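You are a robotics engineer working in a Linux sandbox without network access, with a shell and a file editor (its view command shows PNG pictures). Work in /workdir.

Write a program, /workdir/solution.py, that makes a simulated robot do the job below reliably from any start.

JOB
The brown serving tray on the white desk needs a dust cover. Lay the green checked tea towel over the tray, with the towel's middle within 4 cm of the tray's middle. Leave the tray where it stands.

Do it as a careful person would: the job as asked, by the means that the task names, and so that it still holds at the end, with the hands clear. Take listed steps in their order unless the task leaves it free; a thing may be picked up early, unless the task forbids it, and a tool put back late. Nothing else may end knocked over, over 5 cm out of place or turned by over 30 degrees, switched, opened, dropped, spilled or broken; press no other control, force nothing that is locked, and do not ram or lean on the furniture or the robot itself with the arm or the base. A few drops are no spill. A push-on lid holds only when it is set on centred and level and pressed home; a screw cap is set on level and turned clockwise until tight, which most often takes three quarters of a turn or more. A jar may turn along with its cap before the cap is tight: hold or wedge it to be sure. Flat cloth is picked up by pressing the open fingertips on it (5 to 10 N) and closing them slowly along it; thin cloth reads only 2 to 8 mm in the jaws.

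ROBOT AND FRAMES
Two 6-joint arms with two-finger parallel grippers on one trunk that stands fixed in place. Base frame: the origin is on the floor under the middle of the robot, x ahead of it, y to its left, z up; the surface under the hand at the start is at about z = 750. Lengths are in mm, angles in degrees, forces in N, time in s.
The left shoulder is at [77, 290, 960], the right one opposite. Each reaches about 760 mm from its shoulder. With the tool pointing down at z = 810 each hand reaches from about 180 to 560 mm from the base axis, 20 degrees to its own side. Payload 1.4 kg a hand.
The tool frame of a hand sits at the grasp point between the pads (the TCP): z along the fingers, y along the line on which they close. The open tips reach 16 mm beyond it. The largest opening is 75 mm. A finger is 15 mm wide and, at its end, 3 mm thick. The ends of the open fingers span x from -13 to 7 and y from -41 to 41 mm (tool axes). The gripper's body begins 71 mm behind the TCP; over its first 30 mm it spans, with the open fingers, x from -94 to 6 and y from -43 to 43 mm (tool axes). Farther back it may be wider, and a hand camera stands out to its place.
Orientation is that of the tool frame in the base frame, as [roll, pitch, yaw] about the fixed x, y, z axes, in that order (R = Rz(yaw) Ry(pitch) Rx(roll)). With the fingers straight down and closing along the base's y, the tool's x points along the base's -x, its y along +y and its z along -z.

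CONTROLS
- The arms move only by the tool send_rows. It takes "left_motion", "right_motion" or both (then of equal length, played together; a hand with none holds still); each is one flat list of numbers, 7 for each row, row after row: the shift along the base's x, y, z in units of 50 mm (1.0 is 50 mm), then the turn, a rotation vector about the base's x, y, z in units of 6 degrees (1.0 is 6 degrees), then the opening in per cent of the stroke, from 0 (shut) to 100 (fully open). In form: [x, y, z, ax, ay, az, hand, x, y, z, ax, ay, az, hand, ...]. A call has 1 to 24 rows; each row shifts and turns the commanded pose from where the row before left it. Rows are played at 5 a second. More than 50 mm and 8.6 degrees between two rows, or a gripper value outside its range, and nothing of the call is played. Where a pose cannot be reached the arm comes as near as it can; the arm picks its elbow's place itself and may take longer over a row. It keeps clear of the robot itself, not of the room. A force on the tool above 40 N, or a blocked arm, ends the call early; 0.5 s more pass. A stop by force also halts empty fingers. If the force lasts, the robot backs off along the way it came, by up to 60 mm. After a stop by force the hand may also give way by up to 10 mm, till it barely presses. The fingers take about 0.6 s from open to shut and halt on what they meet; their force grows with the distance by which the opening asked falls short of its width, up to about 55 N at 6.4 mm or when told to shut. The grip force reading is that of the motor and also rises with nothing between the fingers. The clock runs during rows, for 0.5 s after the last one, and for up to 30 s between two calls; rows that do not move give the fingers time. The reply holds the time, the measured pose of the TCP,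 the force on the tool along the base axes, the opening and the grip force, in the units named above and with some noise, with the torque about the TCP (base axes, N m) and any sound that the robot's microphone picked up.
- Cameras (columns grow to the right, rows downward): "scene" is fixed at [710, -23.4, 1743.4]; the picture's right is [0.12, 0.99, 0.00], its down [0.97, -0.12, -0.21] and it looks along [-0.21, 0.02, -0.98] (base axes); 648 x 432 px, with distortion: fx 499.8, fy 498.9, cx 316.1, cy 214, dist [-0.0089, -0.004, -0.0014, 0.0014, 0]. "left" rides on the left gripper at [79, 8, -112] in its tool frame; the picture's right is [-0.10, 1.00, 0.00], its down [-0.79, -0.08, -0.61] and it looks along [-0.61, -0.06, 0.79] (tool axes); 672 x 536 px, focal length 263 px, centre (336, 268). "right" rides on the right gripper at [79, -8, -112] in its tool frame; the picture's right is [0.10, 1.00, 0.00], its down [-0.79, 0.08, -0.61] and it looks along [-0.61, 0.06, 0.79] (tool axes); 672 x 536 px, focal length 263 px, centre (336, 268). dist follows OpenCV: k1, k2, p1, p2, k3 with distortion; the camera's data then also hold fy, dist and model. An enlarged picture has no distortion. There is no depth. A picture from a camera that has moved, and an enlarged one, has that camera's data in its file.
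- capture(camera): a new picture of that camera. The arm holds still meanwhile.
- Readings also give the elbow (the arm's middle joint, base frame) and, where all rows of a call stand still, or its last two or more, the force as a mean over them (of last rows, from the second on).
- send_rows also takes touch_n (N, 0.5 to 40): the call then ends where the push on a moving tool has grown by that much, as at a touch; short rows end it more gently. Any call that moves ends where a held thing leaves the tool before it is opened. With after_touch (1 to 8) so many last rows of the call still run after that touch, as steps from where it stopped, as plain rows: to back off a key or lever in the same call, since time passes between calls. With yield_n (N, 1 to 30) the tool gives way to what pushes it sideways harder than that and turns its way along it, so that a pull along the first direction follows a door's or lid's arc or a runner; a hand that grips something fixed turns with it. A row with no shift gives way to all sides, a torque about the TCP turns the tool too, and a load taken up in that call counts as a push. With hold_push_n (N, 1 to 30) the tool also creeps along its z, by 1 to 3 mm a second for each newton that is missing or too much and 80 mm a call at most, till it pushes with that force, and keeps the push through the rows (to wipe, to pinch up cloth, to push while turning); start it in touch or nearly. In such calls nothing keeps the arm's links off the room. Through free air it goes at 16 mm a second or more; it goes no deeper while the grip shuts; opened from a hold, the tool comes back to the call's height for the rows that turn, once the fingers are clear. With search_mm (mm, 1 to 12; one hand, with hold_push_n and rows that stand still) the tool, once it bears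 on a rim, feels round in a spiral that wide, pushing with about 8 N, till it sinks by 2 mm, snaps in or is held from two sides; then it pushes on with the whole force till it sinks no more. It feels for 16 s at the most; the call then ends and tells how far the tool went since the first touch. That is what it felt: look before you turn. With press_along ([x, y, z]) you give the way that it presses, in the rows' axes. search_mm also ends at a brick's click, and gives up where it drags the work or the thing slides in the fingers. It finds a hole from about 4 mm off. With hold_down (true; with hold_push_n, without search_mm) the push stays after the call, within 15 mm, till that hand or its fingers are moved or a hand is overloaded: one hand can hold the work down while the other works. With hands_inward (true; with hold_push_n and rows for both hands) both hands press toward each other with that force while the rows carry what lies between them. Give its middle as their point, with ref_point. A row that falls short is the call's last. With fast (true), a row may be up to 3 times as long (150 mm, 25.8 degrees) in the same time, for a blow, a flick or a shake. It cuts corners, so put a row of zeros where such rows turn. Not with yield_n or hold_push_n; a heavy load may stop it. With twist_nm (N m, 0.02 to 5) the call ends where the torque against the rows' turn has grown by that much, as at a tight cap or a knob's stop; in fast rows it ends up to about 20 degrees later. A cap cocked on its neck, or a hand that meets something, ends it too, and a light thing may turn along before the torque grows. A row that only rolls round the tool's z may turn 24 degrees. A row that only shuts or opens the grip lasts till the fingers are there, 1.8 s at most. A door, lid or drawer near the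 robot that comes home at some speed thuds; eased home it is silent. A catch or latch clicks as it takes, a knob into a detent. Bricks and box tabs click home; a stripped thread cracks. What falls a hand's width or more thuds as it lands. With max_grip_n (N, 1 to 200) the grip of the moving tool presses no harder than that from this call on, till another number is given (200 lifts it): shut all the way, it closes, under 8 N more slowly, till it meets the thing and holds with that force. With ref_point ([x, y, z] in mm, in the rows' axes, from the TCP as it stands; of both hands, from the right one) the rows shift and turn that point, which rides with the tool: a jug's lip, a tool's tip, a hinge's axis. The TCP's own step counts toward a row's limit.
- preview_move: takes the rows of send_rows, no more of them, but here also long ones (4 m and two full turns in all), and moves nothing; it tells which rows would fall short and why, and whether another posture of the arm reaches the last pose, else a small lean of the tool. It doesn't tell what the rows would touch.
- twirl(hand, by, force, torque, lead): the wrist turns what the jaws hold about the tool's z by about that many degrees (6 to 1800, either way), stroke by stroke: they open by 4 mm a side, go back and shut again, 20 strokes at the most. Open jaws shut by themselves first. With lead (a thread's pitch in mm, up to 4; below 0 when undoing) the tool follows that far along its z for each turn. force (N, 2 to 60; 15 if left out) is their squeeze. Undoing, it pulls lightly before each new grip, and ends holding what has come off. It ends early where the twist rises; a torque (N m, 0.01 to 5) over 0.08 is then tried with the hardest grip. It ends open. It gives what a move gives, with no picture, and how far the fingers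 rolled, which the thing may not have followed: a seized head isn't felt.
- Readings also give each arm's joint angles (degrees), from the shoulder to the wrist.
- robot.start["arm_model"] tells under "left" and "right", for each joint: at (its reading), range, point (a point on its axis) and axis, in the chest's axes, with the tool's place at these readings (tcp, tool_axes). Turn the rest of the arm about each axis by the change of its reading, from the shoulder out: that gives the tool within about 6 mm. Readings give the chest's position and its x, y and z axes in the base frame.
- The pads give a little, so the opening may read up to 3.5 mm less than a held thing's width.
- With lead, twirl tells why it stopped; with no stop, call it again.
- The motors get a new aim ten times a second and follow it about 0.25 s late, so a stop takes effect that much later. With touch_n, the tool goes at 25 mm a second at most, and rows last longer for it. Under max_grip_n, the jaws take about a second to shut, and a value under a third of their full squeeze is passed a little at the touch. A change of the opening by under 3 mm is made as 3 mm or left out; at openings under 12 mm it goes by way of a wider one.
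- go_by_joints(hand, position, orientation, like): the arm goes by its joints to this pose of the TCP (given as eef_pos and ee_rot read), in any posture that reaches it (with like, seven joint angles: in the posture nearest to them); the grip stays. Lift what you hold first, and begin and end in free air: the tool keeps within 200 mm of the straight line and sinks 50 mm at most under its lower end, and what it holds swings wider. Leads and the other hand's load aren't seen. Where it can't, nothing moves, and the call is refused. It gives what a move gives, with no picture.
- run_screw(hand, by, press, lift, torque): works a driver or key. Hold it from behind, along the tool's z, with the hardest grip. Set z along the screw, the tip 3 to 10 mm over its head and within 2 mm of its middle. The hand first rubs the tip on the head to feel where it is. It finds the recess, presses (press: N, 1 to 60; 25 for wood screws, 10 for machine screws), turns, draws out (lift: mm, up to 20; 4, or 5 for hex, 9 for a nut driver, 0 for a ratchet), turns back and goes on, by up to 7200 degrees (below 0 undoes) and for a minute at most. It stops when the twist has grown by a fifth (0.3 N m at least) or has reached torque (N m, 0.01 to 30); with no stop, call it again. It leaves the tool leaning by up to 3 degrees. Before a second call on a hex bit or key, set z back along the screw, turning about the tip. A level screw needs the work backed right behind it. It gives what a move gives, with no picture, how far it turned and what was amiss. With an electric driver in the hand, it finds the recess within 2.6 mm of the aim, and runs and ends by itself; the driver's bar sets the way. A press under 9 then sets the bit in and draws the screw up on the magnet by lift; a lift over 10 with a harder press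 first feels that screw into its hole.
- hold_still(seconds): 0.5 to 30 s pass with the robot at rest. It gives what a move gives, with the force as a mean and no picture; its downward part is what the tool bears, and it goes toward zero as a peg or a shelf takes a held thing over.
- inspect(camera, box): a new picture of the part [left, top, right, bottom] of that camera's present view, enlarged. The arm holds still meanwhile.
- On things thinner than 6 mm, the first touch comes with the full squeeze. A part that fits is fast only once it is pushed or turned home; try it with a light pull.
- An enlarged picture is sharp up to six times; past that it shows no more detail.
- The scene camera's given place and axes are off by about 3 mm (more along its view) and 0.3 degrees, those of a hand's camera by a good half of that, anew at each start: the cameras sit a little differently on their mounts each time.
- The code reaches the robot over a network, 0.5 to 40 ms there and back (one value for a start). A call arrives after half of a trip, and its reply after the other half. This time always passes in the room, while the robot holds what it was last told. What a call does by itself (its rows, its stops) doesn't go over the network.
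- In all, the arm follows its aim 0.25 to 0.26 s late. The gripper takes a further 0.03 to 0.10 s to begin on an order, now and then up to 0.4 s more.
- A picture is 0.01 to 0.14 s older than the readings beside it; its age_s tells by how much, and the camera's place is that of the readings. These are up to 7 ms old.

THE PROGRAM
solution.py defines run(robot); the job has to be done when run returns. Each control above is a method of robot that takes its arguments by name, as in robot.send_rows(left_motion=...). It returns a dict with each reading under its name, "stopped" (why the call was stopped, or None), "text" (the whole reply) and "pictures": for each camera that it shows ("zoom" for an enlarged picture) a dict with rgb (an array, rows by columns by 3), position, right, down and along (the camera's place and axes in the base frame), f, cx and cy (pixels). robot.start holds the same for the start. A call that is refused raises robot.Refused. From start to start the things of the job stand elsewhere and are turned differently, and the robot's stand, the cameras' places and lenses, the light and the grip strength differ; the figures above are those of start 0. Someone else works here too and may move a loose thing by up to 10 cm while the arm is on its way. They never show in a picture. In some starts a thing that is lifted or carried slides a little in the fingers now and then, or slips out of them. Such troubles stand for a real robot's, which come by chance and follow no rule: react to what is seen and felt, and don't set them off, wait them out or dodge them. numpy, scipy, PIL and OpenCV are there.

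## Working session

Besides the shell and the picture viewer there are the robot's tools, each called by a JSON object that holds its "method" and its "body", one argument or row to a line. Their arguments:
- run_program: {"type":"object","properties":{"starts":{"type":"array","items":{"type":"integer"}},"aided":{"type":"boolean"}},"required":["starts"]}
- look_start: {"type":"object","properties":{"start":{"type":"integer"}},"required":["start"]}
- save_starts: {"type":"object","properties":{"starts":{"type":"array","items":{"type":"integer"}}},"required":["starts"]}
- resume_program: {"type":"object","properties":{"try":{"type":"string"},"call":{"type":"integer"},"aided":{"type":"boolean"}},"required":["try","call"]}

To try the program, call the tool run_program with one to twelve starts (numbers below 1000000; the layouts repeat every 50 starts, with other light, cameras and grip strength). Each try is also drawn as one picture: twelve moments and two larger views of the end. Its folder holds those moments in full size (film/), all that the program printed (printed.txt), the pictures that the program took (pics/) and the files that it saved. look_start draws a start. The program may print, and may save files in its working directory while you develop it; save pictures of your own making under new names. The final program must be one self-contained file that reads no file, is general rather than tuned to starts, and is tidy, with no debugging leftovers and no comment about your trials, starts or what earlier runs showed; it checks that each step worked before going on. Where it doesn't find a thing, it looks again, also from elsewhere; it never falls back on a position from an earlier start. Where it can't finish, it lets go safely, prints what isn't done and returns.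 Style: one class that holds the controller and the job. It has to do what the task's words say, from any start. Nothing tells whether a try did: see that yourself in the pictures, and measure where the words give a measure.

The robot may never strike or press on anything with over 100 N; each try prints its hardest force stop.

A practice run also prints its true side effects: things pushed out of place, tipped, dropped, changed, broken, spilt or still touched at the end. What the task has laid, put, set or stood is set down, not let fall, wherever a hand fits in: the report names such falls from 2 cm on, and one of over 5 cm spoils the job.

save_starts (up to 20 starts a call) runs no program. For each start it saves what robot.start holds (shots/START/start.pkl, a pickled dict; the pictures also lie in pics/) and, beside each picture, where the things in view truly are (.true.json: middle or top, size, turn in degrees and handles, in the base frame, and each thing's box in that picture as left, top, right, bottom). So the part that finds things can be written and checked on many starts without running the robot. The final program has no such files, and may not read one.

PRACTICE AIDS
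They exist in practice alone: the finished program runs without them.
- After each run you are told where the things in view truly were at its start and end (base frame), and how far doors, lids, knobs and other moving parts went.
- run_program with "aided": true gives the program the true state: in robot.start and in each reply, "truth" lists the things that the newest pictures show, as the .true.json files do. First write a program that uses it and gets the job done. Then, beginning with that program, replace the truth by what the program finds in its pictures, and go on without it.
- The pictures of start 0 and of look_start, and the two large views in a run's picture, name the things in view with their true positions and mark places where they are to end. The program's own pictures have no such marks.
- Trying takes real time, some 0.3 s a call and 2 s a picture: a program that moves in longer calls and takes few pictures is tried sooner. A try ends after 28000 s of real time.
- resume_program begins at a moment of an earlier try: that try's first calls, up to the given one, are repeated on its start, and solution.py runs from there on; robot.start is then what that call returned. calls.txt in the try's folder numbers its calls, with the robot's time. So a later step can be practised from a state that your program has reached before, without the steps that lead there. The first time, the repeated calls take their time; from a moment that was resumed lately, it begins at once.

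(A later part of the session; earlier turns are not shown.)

View /workdir/pics/m.png

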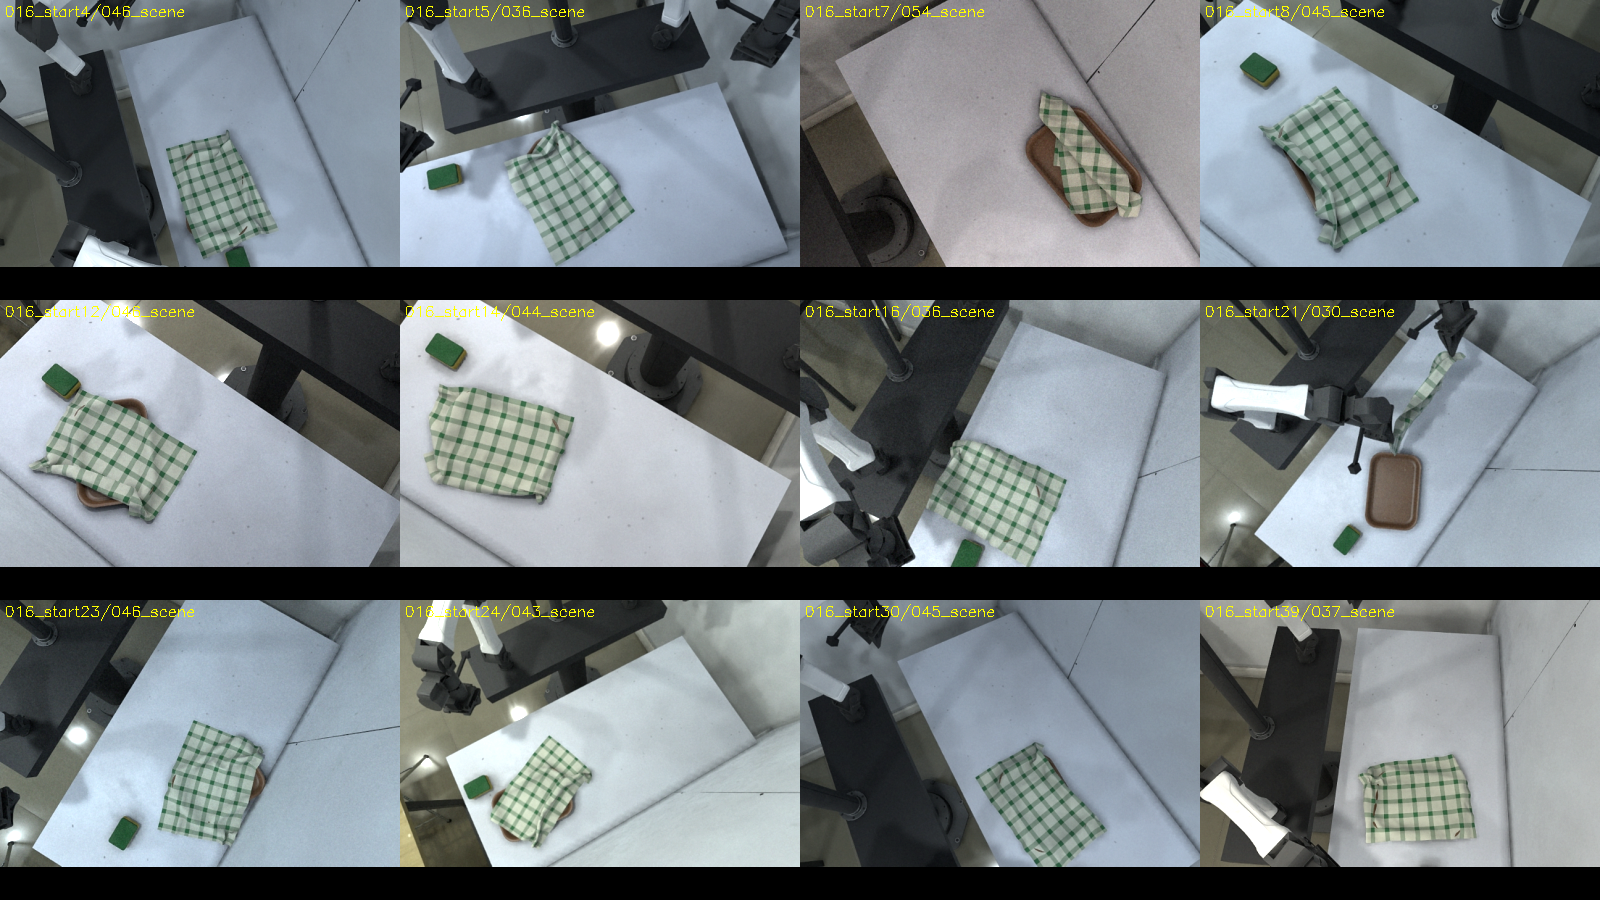

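```bash
cd /workdir && cat dev/job.py
```

```text
"""Lay a tea towel over a serving tray.

Both hands pinch up two neighbouring corners of the towel, let it hang flat between
them and lower it along a slope, so that it unrolls over the tray.
Lengths are in mm and angles in degrees, in the base frame.
"""
import math
from collections import namedtuple

import cv2
import numpy as np
from numpy.linalg import norm
from scipy.spatial.transform import Rotation

HANDS = ("left", "right")
SIDE = {"left": 1, "right": -1}
OTHER = {"left": "right", "right": "left"}
BASE = {"left": np.array([60.0, 300.0]), "right": np.array([60.0, -300.0])}  # first joints' axes
SHOULDER_Z, UPPER_ARM, FOREARM = 960.0, 264.0, 252.0
PINCH_REACH, CARRY_REACH, ARM_GAP = 605.0, 745.0, 175.0

DESK_Z, RIM_Z, RELEASE_Z = 750.0, 772.0, 810.0
TOWEL_SIZE = (418.0, 296.0)
TRAY_SIZE, TRAY_ROUNDING = (300.0, 210.0), 45.0

PINCH_OPENING = 70  # per cent of the stroke
HELD_WIDTH = 0.6    # jaws that read less than this are empty

CELL = 2.5          # the desk is mapped in square cells of this size
GRID = np.stack(np.meshgrid(np.arange(100, 1000, CELL), np.arange(-800, 700, CELL), indexing="ij"), -1)
UNSEEN, BARE, PALE, GREEN, BROWN, VIVID = range(6)

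Fit = namedtuple("Fit", "place angle match seen")
Corner = namedtuple("Corner", "place inward")  # inward: heading of its bisector
Plan = namedtuple("Plan", "score way width length heading start end slack")


class Trouble(Exception):
    """A step did not work."""


def ray(angle):
    return np.array([math.cos(math.radians(angle)), math.sin(math.radians(angle))])


def heading(vector):
    return math.degrees(math.atan2(vector[1], vector[0]))


def wrap(angle, period=360):
    return (angle + period / 2) % period - period / 2


def bearing(hand, point):
    return heading(point[:2] - BASE[hand])


def radius(hand, points):
    return norm(np.asarray(points)[..., :2] - BASE[hand], axis=-1)


def segment_distance(points, a, b):
    share = np.clip(np.sum((points - a) * (b - a), -1) / np.sum((b - a) ** 2, -1), 0, 1)
    return norm(a + share[..., None] * (b - a) - points, axis=-1)


def arm_gap(left, right):
    """How near, seen from above, each hand comes to the other arm."""
    return np.minimum(segment_distance(left, BASE["right"], right), segment_distance(right, BASE["left"], left))


def box_distance(u, v, size, rounding=0.0):
    """Signed distance from a rectangle with rounded corners, in its own axes."""
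    du, dv = abs(u) - size[0] / 2 + rounding, abs(v) - size[1] / 2 + rounding
    return np.hypot(np.maximum(du, 0), np.maximum(dv, 0)) + np.minimum(np.maximum(du, dv), 0) - rounding


def morph(mask, operation, size):
    cells = int(size / CELL) | 1
    disc = cv2.getStructuringElement(cv2.MORPH_ELLIPSE, (cells, cells))
    return cv2.morphologyEx(mask.astype(np.uint8), operation, disc) > 0


class TowelOverTray:
    def __init__(self, robot):
        self.robot = robot
        self.state = dict(robot.start)
        self.opening = {hand: 100 for hand in HANDS}
        self.holding = {}  # hand: its yaw less the heading of the corner it holds
        self.views = []
        self.tray = None
        self.wall = None

    # ------------------------------------------------------------ arm geometry

    @staticmethod
    def strain(hand, point, attitude):
        """Above zero where the pose stretches or folds the arm too far."""
        x_axis, _, z_axis = attitude.as_matrix().T
        wrist = point - 44 * x_axis - 166.3 * z_axis
        pitch = math.atan2(z_axis[:2] @ ray(bearing(hand, wrist)), z_axis[2]) % (2 * math.pi)
        out = radius(hand, wrist) - 20 - 74 * math.sin(pitch)
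        up = wrist[2] - SHOULDER_Z - 74 * math.cos(pitch)
        stretch = math.hypot(out, up)
        elbow = math.acos(np.clip((stretch ** 2 - UPPER_ARM ** 2 - FOREARM ** 2) / (2 * UPPER_ARM * FOREARM), -1, 1))
        shoulder = math.atan2(out, up) - math.atan2(FOREARM * math.sin(elbow), UPPER_ARM + FOREARM * math.cos(elbow))
        bend = math.degrees(pitch - shoulder - elbow) - 13.75
        return max(stretch - 503, 215 - stretch, abs(bend) - 83)

    def pose(self, hand, place, z, tilt, roll=0.0, skew=0.0, most=90):
        """A pose whose fingers lean outward by the reachable tilt nearest to the one asked.

        roll turns the tool about its fingers; skew turns it about the vertical.
        """
        point = np.array([*place, z], float)
        tried = []
        for lean in sorted(range(-20, int(most) + 1, 2), key=lambda t: abs(t - tilt)):
            attitude = Rotation.from_euler("ZYZ", [bearing(hand, point) + skew, 180 - lean, -roll], degrees=True)
            tried.append((self.strain(hand, point, attitude), attitude))
            if tried[-1][0] <= 0:
                break
        return point, min(tried, key=lambda t: t[0])[1]

    def where(self, hand):
        return (np.array(self.state[hand + "_eef_pos"], float),
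                Rotation.from_euler("xyz", self.state[hand + "_ee_rot"], degrees=True))

    def tilt(self, hand):
        return math.degrees(math.acos(-self.where(hand)[1].as_matrix()[2, 2]))

    # ------------------------------------------------------------------ motion

    def send(self, rows, **options):
        motions = {hand + "_motion": np.ravel(r).astype(float).tolist() for hand, r in rows.items()}
        reply = self.robot.send_rows(**motions, **options)
        self.state.update(reply)
        return reply

    def move(self, *stages, step=40):
        """Take the hands through stages of {hand: pose}, starting from where they are read."""
        poses = {hand: self.where(hand) for hand in stages[0]}
        rows = {hand: [] for hand in poses}
        for stage in stages:
            changes = {hand: (stage[hand][0] - point, (stage[hand][1] * attitude.inv()).as_rotvec(degrees=True))
                       for hand, (point, attitude) in poses.items()}
            count = max(1, *(math.ceil(max(norm(s) / step, norm(t) / 7)) for s, t in changes.values()))
            for hand, (shift, turn) in changes.items():
                rows[hand] += [[*(shift / count / 50), *(turn / count / 6), self.opening[hand]]] * count
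            poses = stage
        for first in range(0, len(rows[hand]), 24):
            if self.send({hand: r[first:first + 24] for hand, r in rows.items()})["stopped"]:
                break
        return max(norm(self.where(hand)[0] - point) for hand, (point, _) in poses.items())

    def go(self, *stages, step=40, within=35):
        """Move, and make sure that the hands have arrived."""
        miss = self.move(*stages, step=step)
        for _ in range(2):
            if miss > within and self.all_held():
                miss = self.move(stages[-1], step=min(step, 20))
        if not self.all_held():
            raise Trouble("the towel slipped out of the fingers")
        if miss > max(within, 35):
            raise Trouble("an arm did not get where it was sent")

    def all_held(self):
        return all(self.state[hand + "_width"] > HELD_WIDTH for hand in self.holding)

    def park(self, *hands):
        self.move({hand: self.pose(hand, (230, SIDE[hand] * 430), 1000, 10) for hand in hands})

    # ------------------------------------------------------------------ seeing

    @staticmethod
    def project(picture, points):
        """Pixels of points in a picture; those behind the camera land outside it."""
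        offset = points - np.asarray(picture["position"])
        depth = offset @ np.asarray(picture["along"])
        x, y = (offset @ np.asarray(picture[axis]) / np.maximum(depth, 1) for axis in ("right", "down"))
        outside = (depth <= 1) | (np.hypot(x, y) > 2)
        if picture.get("dist") is not None:
            k1, k2, p1, p2, k3 = picture["dist"]
            r = x * x + y * y
            gain = 1 + k1 * r + k2 * r ** 2 + k3 * r ** 3
            x, y = x * gain + 2 * p1 * x * y + p2 * (r + 2 * x * x), y * gain + p1 * (r + 2 * y * y) + 2 * p2 * x * y
        pixels = np.stack([picture["cx"] + picture["f"] * x, picture["cy"] + picture.get("fy", picture["f"]) * y], -1)
        pixels[outside] = -100
        return pixels.astype(np.float32)

    def from_above(self, picture, image, z, outside=0.0):
        """An image redrawn on the desk's grid, true for things at height z."""
        pixels = self.project(picture, np.dstack([GRID, np.full(GRID.shape[:2], z)]))
        return cv2.remap(image, pixels, None, cv2.INTER_NEAREST, borderValue=(outside,) * 4)

    def arm_mask(self, picture):
        """The pixels of the scene picture that the arms may hide."""
        mask = np.zeros(picture["rgb"].shape[:2], np.uint8)
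        for hand in HANDS:
            point, attitude = self.where(hand)
            wrist = point + attitude.apply([-44, 0, -166])
            joints = np.array([[*BASE[hand], SHOULDER_Z], self.state[hand + "_elbow"], wrist + [0, 0, 50]])
            for a, b in zip(joints, joints[1:]):
                for centre in np.linspace(a, b, 12):
                    size = 50 * picture["f"] / norm(centre - picture["position"])
                    pixel = self.project(picture, centre[None])[0]
                    cv2.circle(mask, (int(pixel[0]), int(pixel[1])), int(size), 1, -1)
        return mask > 0

    def classify(self, picture, camera):
        """Label each pixel by its colour relative to the white desk."""
        level = np.log(cv2.GaussianBlur(picture["rgb"].astype(np.float32), (0, 0), 0.8) + 2)
        colour = np.dstack([level[..., 1] - level[..., 0], level[..., 1] - level[..., 2], level.mean(-1)])
        sample = self.from_above(picture, colour, DESK_Z, np.nan)[80:260, 120:500].reshape(-1, 3)
        sample = sample[np.isfinite(sample[:, 0])]
        labels = np.full(colour.shape[:2], UNSEEN, np.uint8)
        if len(sample) < 500:
            return labels
        sample = sample[sample[:, 2] >= np.median(sample[:, 2])]
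        white = np.median(sample[abs(sample[:, 1] - np.percentile(sample[:, 1], 25)) < 0.04], axis=0)
        greener, yellower, lighter = np.moveaxis(colour - white, -1, 0)
        labels[lighter > -0.9] = BARE
        labels[(yellower > 0.07) & (lighter > -0.75)] = PALE
        labels[(greener > 0.06) & (yellower > 0.11) & (lighter > -1.5)] = GREEN
        labels[(greener > 0.3) | (yellower > 0.45)] = VIVID
        labels[(greener < -0.08) & (yellower > 0.05) & (lighter > -2)] = BROWN
        if camera == "scene":
            labels[self.arm_mask(picture)] = UNSEEN
        return labels

    def look(self, camera="scene"):
        """A scene picture replaces the earlier views; a hand's picture adds to them."""
        picture = self.robot.capture(camera=camera)["pictures"][camera]
        view = (picture, self.classify(picture, camera))
        self.views = [view] if camera == "scene" else self.views + [view]

    def look_with(self, hand, place):
        """Look at a place from close by, with the camera of a free hand."""
        reach = np.clip(radius(hand, place) - 170, 230, 400)
        spot = BASE[hand] + reach * ray(np.clip(bearing(hand, place) + 15 * SIDE[hand], -45, 45))
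        self.move({hand: self.pose(hand, spot, 960, 0)})
        self.look(hand)
        self.park(hand)

    def desk_map(self, z):
        cells = np.full(GRID.shape[:2], UNSEEN, np.uint8)
        for picture, labels in self.views:
            cells = np.where(cells == UNSEEN, self.from_above(picture, labels, z), cells)
        return cells

    def towel_map(self, z=DESK_Z + 2):
        """1 on the towel, -1 off it and 0 where it isn't known."""
        cells = self.desk_map(z)
        green = (cells == GREEN) | (cells == VIVID)
        sponge = morph(morph(cells == VIVID, cv2.MORPH_OPEN, 30), cv2.MORPH_DILATE, 25)
        stripes = morph(green & ~sponge, cv2.MORPH_OPEN, 5)
        cloth = (green | (cells == PALE)) & morph(stripes, cv2.MORPH_DILATE, 70) & ~sponge
        cloth = morph(morph(cloth, cv2.MORPH_CLOSE, 15), cv2.MORPH_OPEN, 12)
        count, parts, stats, _ = cv2.connectedComponentsWithStats(cloth.astype(np.uint8))
        cloth &= stats[parts, cv2.CC_STAT_AREA] * CELL ** 2 > 2000
        return np.where(cloth, 1, np.where(cells == UNSEEN, 0, -1)).astype(np.float32)

    def tray_map(self):
        """1 on the tray, -1 off it and 0 where it isn't known or lies under the towel."""
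        cells = self.desk_map(RIM_Z - 2)
        hidden = (cells == UNSEEN) | (self.towel_map(RIM_Z - 2) > 0)
        return np.where(cells == BROWN, 1, np.where(hidden, 0, -1)).astype(np.float32)

    @staticmethod
    def fit(evidence, shape, size, angles, near=None, within=0.0):
        """The place and angle at which a shape agrees best with a map.

        shape(u, v) is 1 inside, -1 just outside and 0 elsewhere; size bounds its radius.
        """
        half = int(size / CELL)
        x, y = np.mgrid[-half:half + 1, -half:half + 1] * CELL
        allowed = np.ones(evidence.shape, bool) if near is None else norm(GRID - near, axis=-1) <= within
        rows, columns = np.nonzero(allowed)
        if not len(rows):
            return Fit(near, 0.0, 0.0, 0.0)
        top, bottom, left, right = rows.min(), rows.max() + 1, columns.min(), columns.max() + 1
        window = np.pad(evidence, half)[top:bottom + 2 * half, left:right + 2 * half]
        best = None
        for angle in angles:
            c, s = ray(angle)
            template = shape(x * c + y * s, y * c - x * s).astype(np.float32)
            score = cv2.matchTemplate(window, template, cv2.TM_CCORR)
            score[~allowed[top:bottom, left:right]] = -np.inf
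            i, j = np.unravel_index(score.argmax(), score.shape)
            if best is None or score[i, j] > best[0]:
                best = (score[i, j], i, j, angle, template)
        score, i, j, angle, template = best
        seen = np.sum(abs(template * window[i:i + 2 * half + 1, j:j + 2 * half + 1]))
        return Fit(GRID[top + i, left + j], float(angle), score / max(seen, 1), seen / abs(template).sum())

    def fit_box(self, evidence, size, rounding=0.0):
        def shape(u, v):
            distance = box_distance(u, v, size, rounding)
            return np.clip(-distance / CELL, -1, 1) * (distance < 20)

        bound = norm(size) / 2 + 25
        rough = self.fit(evidence, shape, bound, range(-90, 90, 6))
        return self.fit(evidence, shape, bound, rough.angle + np.arange(-5, 5.5), rough.place, 25)

    def fit_corner(self, guess, within=45, turn=40):
        """The towel's corner near a guess, or None where none shows."""
        def shape(u, v):
            return np.clip((u - abs(v)) / CELL, -1, 1) * (np.hypot(u - 25, v) < 55)

        found = self.fit(self.towel_map(), shape, 80, guess.inward + np.arange(-turn, turn + 1, 5), guess.place, within)
        return Corner(found.place, found.angle) if found.match > 0.75 and found.seen > 0.9 else None

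    def find_wall(self):
        """The x of the dark gap between desk and wall, or None where it is out of view."""
        picture = self.views[0][0]
        level = self.from_above(picture, np.log(picture["rgb"].astype(np.float32).mean(-1) + 2), DESK_Z, np.nan)
< truncated lines 317-346 >
...      """Look for a corner anew, since the cloth may have shifted; hand is a free one."""
        self.look()
        corner = self.fit_corner(guess, within) or self.fit_corner(guess, 130)
        if corner is None:
            self.look_with(hand, guess.place)
            corner = self.fit_corner(guess, 130)
        if corner is None:
            raise Trouble("a corner of the towel was not found")
        return corner

    # ---------------------------------------------------------------- planning

    @staticmethod
    def grip_spot(hand, corner):
        """Where to pinch a corner so that both fingers are on the cloth, and the tool's skew."""
        limit = np.interp(radius(hand, corner.place), [500, 620], [28, 10])
        skew = np.clip(wrap(corner.inward + 45 - bearing(hand, corner.place), 90), -limit, limit)
        closing = ray(bearing(hand, corner.place) + skew + 90)
        edges = ray(corner.inward - 45), ray(corner.inward + 45)
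        return corner.place + sum(edge * (26 + 16 * abs(edge @ closing)) for edge in edges), skew

    @staticmethod
    def span(width):
        """How far apart the hands are when the edge between them is taut."""
        return width - 96

    def plan_lay(self, way, width, length):
        """The best heading and place for laying the towel, held by an edge of this width.

        With way 1 the hands move outward as they sink, with way -1 toward the robot.
        """
        u, v = np.mgrid[-140:141:20, -100:101:20].reshape(2, -1)
        inside = box_distance(u, v, TRAY_SIZE, TRAY_ROUNDING) < 0
        spots = np.outer(u[inside], ray(self.tray.angle)) + np.outer(v[inside], ray(self.tray.angle + 90))
        along, across = np.mgrid[-150:51:5, -40:121:10].reshape(2, -1)
        runs = np.arange(0, length + 1, 5)
        best = None
        for angle in range(-50, 56, 5):
            ahead, aside = ray(angle), ray(angle + 90)
            ends = self.tray.place + np.outer(along + way * (length / 2 - 52), ahead) + np.outer(across, aside)
            track = ends[:, None] - way * runs[:, None] * ahead
            hands = {hand: track + SIDE[hand] * self.span(width) / 2 * aside for hand in HANDS}
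            limit = np.minimum(CARRY_REACH - (60 if way < 0 else 0) + runs, CARRY_REACH + 10 - (length > 350) * 25)
            free = arm_gap(hands["left"], hands["right"]) > ARM_GAP
            for hand, points in hands.items():
                reach = radius(hand, points)
                free &= (reach > 170) & (reach < limit) & (points[..., 0] > 200) & (points[..., 0] < self.wall - 45)
            run = 5.0 * (np.cumprod(free, axis=1).sum(1) - 1)
            short = np.maximum(length - 50 - run, 0)
            slack = np.clip(-along - 15, 0, 70) * (way > 0)
            near = along - length / 2 + 12 + slack + short * (way > 0)
            far = along + length / 2 - 12 - short * (way < 0)
            depth, breadth = spots @ ahead, spots @ aside
            margins = depth - near[:, None], far[:, None] - depth, width / 2 - 15 - abs(breadth - across[:, None])
            cover = np.prod([0.5 + 0.5 * np.tanh(m / 14) for m in margins], axis=0).mean(1)
            error = np.hypot(along + slack, across)
            score = (cover - 0.002 * error - 0.004 * np.maximum(error - 20, 0) - 0.001 * (short + slack)
                     - 0.0002 * (length - run) - 0.0004 * abs(angle - 10))
            score[run < 100] = -np.inf
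            k = score.argmax()
            if best is None or score[k] > best.score:
                best = Plan(score[k], way, width, length, angle, ends[k] - way * run[k] * ahead, ends[k], slack[k])
        return best

    def choose_hold(self, towel):
        """The two corners to take, by hand, and the plan that goes with them."""
        half = np.array(TOWEL_SIZE) / 2
        corners = []
        for k, (u, v) in enumerate([(1, 1), (-1, 1), (-1, -1), (1, -1)]):
            place = towel.place + u * half[0] * ray(towel.angle) + v * half[1] * ray(towel.angle + 90)
            guess = Corner(place, towel.angle + 225 + 90 * k)
            corners.append(self.fit_corner(guess) or guess)
        options = []
        for k in range(4):
            width, length = TOWEL_SIZE if k % 2 == 0 else TOWEL_SIZE[::-1]
            for way, pair in ((-1, (corners[k], corners[(k + 1) % 4])), (1, (corners[(k + 1) % 4], corners[k]))):
                hold = dict(zip(HANDS, pair))
                spots = {hand: self.grip_spot(hand, hold[hand])[0] for hand in HANDS}
                beyond = sorted(max(radius(hand, spots[hand]) - PINCH_REACH, 0) for hand in HANDS)
                crossed = all(bearing(hand, spots["left"]) < bearing(hand, spots["right"]) for hand in HANDS)
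                if beyond[0] > 0 or beyond[1] > 170 or crossed or arm_gap(spots["left"], spots["right"]) < 50:
                    continue
                if min(self.tray_distance(spot) for spot in spots.values()) < 35:
                    continue
                plan = self.plan_lay(way, width, length)
                options.append((plan.score - 0.0002 * beyond[1], hold, plan))
        if not options or max(option[0] for option in options) == -np.inf:
            raise Trouble("no two corners of the towel are within reach")
        return max(options, key=lambda option: option[0])[1:]

    def tray_distance(self, points):
        offset = points - self.tray.place
        return box_distance(offset @ ray(self.tray.angle), offset @ ray(self.tray.angle + 90), TRAY_SIZE, TRAY_ROUNDING)

    # ---------------------------------------------------------------- handling

    def touch(self, hand, place, opening, skew=0.0, tilt=0.0):
        """Bring the fingertips down onto the cloth; returns the way to press."""
        attitude = self.pose(hand, place, DESK_Z + 14, tilt, skew=skew, most=36)[1]
        fingers = attitude.as_matrix()[:, 2]
        lean = math.degrees(math.acos(-fingers[2]))
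        # Leaning fingers slide outward as they are pressed down.
        point = np.array([*(place - 0.3 * lean * ray(bearing(hand, place))), DESK_Z]) - 16 * fingers
        self.opening[hand] = opening
        self.go({hand: self.pose(hand, point[:2], point[2] + 60, lean, skew=skew)})
        self.go({hand: (point + [0, 0, 7], attitude)}, step=15)
        self.go({hand: (point + [0, 0, 2], attitude)})
        way = np.array([*(-0.4 * ray(bearing(hand, place))), -1])
        return (way / norm(way)).tolist()

    def rise(self, hand):
        """Take the push off and lift the fingertips a little."""
        point, attitude = self.where(hand)
        self.move({hand: (point + [0, 0, 55], attitude)}, step=15)

    def fetch(self, hand, corner, toward):
        """Wipe a corner that is out of reach nearer, pressing on the edge that leads to it."""
        spot = self.grip_spot(hand, corner)[0]
        edge = min((corner.inward - 45, corner.inward + 45), key=lambda a: abs(wrap(a - heading(toward - spot))))
        pull = radius(hand, spot) - PINCH_REACH + 20
        for _ in range(60):
            if radius(hand, spot) > PINCH_REACH:
                spot = spot + 5 * ray(edge)
        shift = -pull * ray(bearing(hand, spot) - 5 * SIDE[hand])
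        way = self.touch(hand, spot, 25)
        count = math.ceil(pull / 10)
        upright = 0.12 * pull * np.array([*ray(bearing(hand, spot) + 90), 0])
        rows = [[0] * 6 + [25]] * 3 + [[*(shift / count / 50), 0, *(upright / count / 6), 25]] * count
        self.send({hand: rows}, hold_push_n=4, press_along=way)
        self.rise(hand)
        self.move({hand: self.pose(hand, self.where(hand)[0][:2], DESK_Z + 110, 20)})
        self.move({hand: self.pose(hand, BASE[hand] + 300 * ray(10 * SIDE[hand]), 920, 0)})
        return self.locate_corner(Corner(corner.place + shift, corner.inward), hand, 100)

    def pinch(self, hand, corner):
        """Press the open fingers on a corner and close them along it; true if they hold it."""
        spot, skew = self.grip_spot(hand, corner)
        way = self.touch(hand, spot, PINCH_OPENING, skew, tilt=20 if OTHER[hand] in self.holding else 0)
        yaw = bearing(hand, spot) + skew
        openings = [PINCH_OPENING] * 3 + list(np.linspace(PINCH_OPENING - 5, 18, 9)) + [0, 0]
        for _ in range(3):
            self.send({hand: [[0] * 6 + [opening] for opening in openings]}, hold_push_n=7, press_along=way)
            if self.state[hand + "_width"] > HELD_WIDTH:
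                break
        self.opening[hand] = 0
        self.rise(hand)
        if self.state[hand + "_width"] > HELD_WIDTH:
            self.holding[hand] = yaw - corner.inward
        return hand in self.holding

    def take(self, hand, corner, toward):
        for _ in range(5):
            if radius(hand, self.grip_spot(hand, corner)[0]) > PINCH_REACH + 10:
                corner = self.fetch(hand, corner, toward)
            elif self.pinch(hand, corner):
                return
            else:
                self.let_go(hand)
                corner = self.locate_corner(corner, hand)
        raise Trouble("a corner of the towel could not be pinched up")

    def make_room(self, hand, other_spot, span):
        """Carry the first corner to where the other hand has room and the edge has slack."""
        point, _ = self.where(hand)
        places = point[:2] + np.mgrid[-150:151:10, -250:251:10].reshape(2, -1).T
        pair = (places, other_spot) if hand == "left" else (other_spot, places)
        score = np.minimum(arm_gap(*pair), 200) - 0.2 * norm(places - point[:2], axis=1)
        score -= 3 * np.maximum(norm(places - other_spot, axis=1) - span + 15, 0)
        score -= 3 * np.maximum(radius(hand, places) - PINCH_REACH, 0)
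        place = places[score.argmax()]
        z = min(DESK_Z + 40 + 0.4 * norm(place - point[:2]), 840)
        self.go({hand: self.pose(hand, place, z, min(self.tilt(hand), 30))}, step=20)

    def pair(self, middle, z, angle, span, way, share=1.0):
        """Both hands' poses along an edge of the towel, each rolled to suit the corner it holds."""
        poses = {}
        for hand in HANDS:
            place = middle + SIDE[hand] * span / 2 * ray(angle + 90)
            inward = angle - SIDE[hand] * (45 if way < 0 else 135)
            roll = np.clip(wrap(inward + self.holding[hand] - bearing(hand, place)), -95, 95)
            tilt = np.interp(z, [RELEASE_Z, 1050], [15, 40])
            poses[hand] = self.pose(hand, place, z, tilt, share * roll, most=np.interp(z, [RELEASE_Z, 900], [78, 95]))
        return poses

    @staticmethod
    def hang_height(plan):
        return RIM_Z + plan.length

    def hang(self, plan):
        """Raise the held edge till the towel hangs free and flat in front of the robot."""
        left, right = (self.where(hand)[0] for hand in HANDS)
        middle, span = (left + right)[:2] / 2, norm((left - right)[:2])
        angle = heading(left - right) - 90
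        goal = np.array([440, np.clip(middle[1], -100, 100) / 2])
        self.go(*(self.pair(middle + share * (goal - middle),
                            np.interp(share, [0, 0.75], [max(left[2], right[2]), self.hang_height(plan)]),
                            (1 - share) * angle, span + share * (self.span(plan.width) - span), plan.way, share)
                  for share in np.linspace(0, 1, 9)[1:]), step=25)
        return goal

    def lay(self, plan, middle):
        """Carry the hanging towel to the head of the slope and unroll it over the tray."""
        def stage(place, z, angle=plan.heading):
            return self.pair(place, z, angle, self.span(plan.width), plan.way)

        top = self.hang_height(plan)
        self.go(*(stage(middle + share * (plan.start - middle), top, share * plan.heading)
                  for share in np.linspace(0, 1, 6)[1:]), step=25)
        self.go(stage(plan.start, top))
        self.state.update(self.robot.hold_still(seconds=1.5))
        run, low = norm(plan.end - plan.start), RELEASE_Z + 1.5 * plan.slack
        first = min(top - 30, low + run)
        stages = [stage(plan.start, z) for z in np.linspace(top, first, 3)[1:]]
        for gone in np.linspace(0, run, 11)[1:]:
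            stages.append(stage(plan.start + gone / run * (plan.end - plan.start), max(first - gone, low)))
        self.go(*stages, step=15)
        self.go(stage(plan.end, RELEASE_Z), step=10)

    def let_go(self, *hands):
        """Open the fingers, draw them back out of the cloth and clear the view."""
        self.holding = {hand: yaw for hand, yaw in self.holding.items() if hand not in hands}
        self.send({hand: [[0] * 6 + [opening] for opening in (20, 35, 45, 45)] for hand in hands})
        self.opening.update({hand: 45 for hand in hands})
        back, up = {}, {}
        for hand in hands:
            point, attitude = self.where(hand)
            back[hand] = (point - 45 * attitude.as_matrix()[:, 2] + [0, 0, 30], attitude)
            reach = np.clip(radius(hand, point) - 150, 250, 450)
            up[hand] = self.pose(hand, BASE[hand] + reach * ray(bearing(hand, point) + 8 * SIDE[hand]), 980, 20)
        self.move(back, step=15)
        self.move(up)
        self.park(*hands)

    # --------------------------------------------------------------------- job

    def measure(self):
        """How far the towel's middle is from the tray's, and what share of the tray it covers."""
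        evidence = self.towel_map(RIM_Z - 8)
        box = self.fit_box(evidence, np.array(TOWEL_SIZE) - 25)
        offset = GRID - box.place
        inside = box_distance(offset @ ray(box.angle), offset @ ray(box.angle + 90), np.array(TOWEL_SIZE) - 25) < 0
        cloth = (evidence > 0) | (inside & (evidence == 0))
        return GRID[cloth].mean(0) - self.tray.place, cloth[self.tray_distance(GRID) < 0].mean()

    def transfer(self):
        towel = self.find("towel", self.fit_towel, "left", (550, 250))
        hold, plan = self.choose_hold(towel)
        first, second = sorted(HANDS, key=lambda hand: radius(hand, hold[hand].place) < PINCH_REACH + 30)
        self.take(first, hold[first], hold[second].place)
        self.make_room(first, self.grip_spot(second, hold[second])[0], self.span(plan.width))
        self.take(second, self.locate_corner(hold[second], second), self.where(first)[0][:2])
        middle = self.hang(plan)
        self.look()
        self.tray = self.fit_tray() or self.tray
        self.lay(self.plan_lay(plan.way, plan.width, plan.length), middle)
        self.let_go(*HANDS)

    def run(self):
        self.park(*HANDS)
        self.look()
        self.tray = self.find("tray", self.fit_tray, "right", (550, -250))
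        self.wall = self.find_wall() or max(GRID[(self.towel_map() > 0) | (self.tray_distance(GRID) < 0), 0]) + 30
        self.transfer()
        self.look()
        error, cover = self.measure()
        print(f"The towel's middle is {norm(error):.0f} mm from the tray's and {cover:.0%} of the tray is covered.")


def run(robot):
    TowelOverTray(robot).run()
```

```bash
cd /workdir && cat dev/dbg.py; cat dev/res.sh; cat dev/rep.py; cat dev/mont.py; ls dev runs | head -150
```

```text
# ---- development logging
import sys, traceback
np.set_printoptions(suppress=True, precision=1, linewidth=200)
_log = open('log.txt', 'w')
def log(*a): print(*a, file=_log, flush=True)
class Spy:
    def __init__(s, r): s.r = r; s.start = r.start; s.truth = {t['name']: t for t in r.start.get('truth', [])}
    def __getattr__(s, n):
        def f(**k):
            r = getattr(s.r, n)(**k)
            if n == 'send_rows':
                for l in r['text'].split('\n'):
                    if not l.startswith(('left_', 'right_', 'chest', 'clock', 'left joints', 'right joints', 'stops so')) and l.strip(): log('  NOTE', l[:200])
            if n == 'capture':
                for t in r.get('truth', []) or []:
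                    s.truth[t['name']] = t
                    if t['name'] == 'tea towel': log('   towel', np.array(t['centre'], int).tolist(), np.array(t['own_corners'], int).tolist(), 'open', t['lies_open'])
            return r
        return f
class Dbg(TowelOverTray):
    def show(s, tag, h, goal=None):
        L = s.state; p, R = s.where(h)
        log(f"{tag} t={L['clock']} {h[0]} {p.round()} {'' if goal is None else 'err=%s' % (p-goal[0]).round()} F={np.round(L[h+'_wrist_force'])} w={L[h+'_width']} gf={L[h+'_finger_force']} tilt={s.tilt(h):.0f}")
    def move(s, *st, **k):
        r = super().move(*st, **k); f = sys._getframe(1)
        if f.f_code.co_name == 'go': f = f.f_back
        for h in st[-1]: s.show(' ' + f.f_code.co_name, h, st[-1][h])
        return r
    def send(s, rows, **k):
        r = super().send(rows, **k)
        if k:
            for h in rows: s.show('PRESS', h)
        return r
    def plan_lay(s, *a):
        p = super().plan_lay(*a); log('plan', round(p.score, 3), p.way, p.width, 'n', p.heading, p.start.round(), p.end.round(), 'run', round(norm(p.start - p.end)), 'slack', p.slack); s.last_plan = p; return p
    def locate_corner(s, g, *a):
        c = super().locate_corner(g, *a); t = s.robot.truth.get('tea towel')
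        log('corner', c.place, round(c.inward), 'guess', g.place.round(), round(g.inward), '' if not t else 'off %d' % min(norm(np.array(t['own_corners'])[:, :2] - c.place, axis=1))); return c
    def measure(s):
        e, c = super().measure(); t = s.robot.truth; x = ''
        if t:
            te = np.array(t['tea towel']['centre'][:2]) - t['tray']['top'][:2]; p = getattr(s, 'last_plan', None)
            x = f"true {te.round()} |{norm(te):.0f}| open {t['tea towel']['lies_open']}" + ('' if p is None else f" way {p.way} w {p.width} n {p.heading} al/ac {(te@ray(p.heading)):.0f},{(te@ray(p.heading+90)):.0f}")
        log('RESULT seen', e.round(), 'cover', round(c, 3), x); return e, c
def run(robot):
    try: Dbg(Spy(robot)).run()
    except Trouble as e: log('TROUBLE', e)
# usage: res.sh RUN  -> one block per start
for d in $(ls -d /workdir/runs/$1_start* | sort -t t -k3 -V); do echo "${d##*start}: $(grep -c PRESS $d/log.txt)p $(grep -E '^(RESULT|TROUBLE)' $d/log.txt | tr '\n' ';' | sed 's/RESULT //g')"; grep -E "NOTE" $d/log.txt | cut -c1-150 | head -${2:-3}; done
import sys,glob,re,os
sys.path.insert(0,'/workdir/dev'); from mont import mont
run=sys.argv[1]; fs=[]
for d in sorted(glob.glob(f'/workdir/runs/{run}_start*'),key=lambda s:int(s.split('start')[1])):
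    p=sorted(glob.glob(d+'/pics/*scene.png')); fs+=[p[int(i)] for i in sys.argv[3].split(',')]
mont(fs,'/workdir/pics/m.png',int(sys.argv[2]),1600//int(sys.argv[2]))
import sys,cv2,numpy as np,glob,os
def mont(files,out,cols=3,w=560,gain=1.7):
    ims=[]
    for f in files:
        im=cv2.imread(f); h=int(w*0.75)
        sc=min(w/im.shape[1],h/im.shape[0]); im=cv2.resize(im,None,fx=sc,fy=sc,interpolation=cv2.INTER_AREA)
        c=np.zeros((h,w,3),np.uint8); c[:im.shape[0],:im.shape[1]]=cv2.convertScaleAbs(im,alpha=gain)
        cv2.putText(c,'/'.join(f.split('/')[-3::2])[:-4],(4,16),0,.5,(0,255,255),1); ims.append(c)
    while len(ims)%cols: ims.append(np.zeros_like(ims[0]))
    cv2.imwrite(out,np.vstack([np.hstack(ims[i:i+cols]) for i in range(0,len(ims),cols)]))
if __name__=='__main__':
    cols=int(sys.argv[1]); w=int(sys.argv[2])
    mont(sys.argv[3:],'/workdir/pics/m.png',cols,w)
dev:
base.py
base2.py
chroma.py
core.py
dbg.py
e1.py
e10.py
e2.py
e3.py
e4.py
e5.py
e6.py
e7.py
e8.py
e9.py
geo.py
job.py
mont.py
o.py
plan0.py
rep.py
res.sh
t_plan.py
t_see.py
tab.py
wall.py

runs:
004_start0
005_start10
005_start21
005_start29
006_start10
006_start21
006_start29
007_start24
007_start32
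008_start23
008_start29
008_start39
008_start7
009_start32
010_start32
011_start32
012_start12
012_start14
012_start23
012_start7
013_start12
013_start14
013_start21
013_start22
013_start23
013_start30
014_start1
014_start12
014_start14
014_start2
014_start21
014_start22
014_start23
014_start3
014_start30
014_start4
014_start5
014_start7
015_start12
015_start14
015_start21
015_start22
015_start23
015_start30
016_start12
016_start14
016_start16
016_start21
016_start23
016_start24
016_start30
016_start39
016_start4
016_start5
016_start7
016_start8
x008_19
x008_27
```

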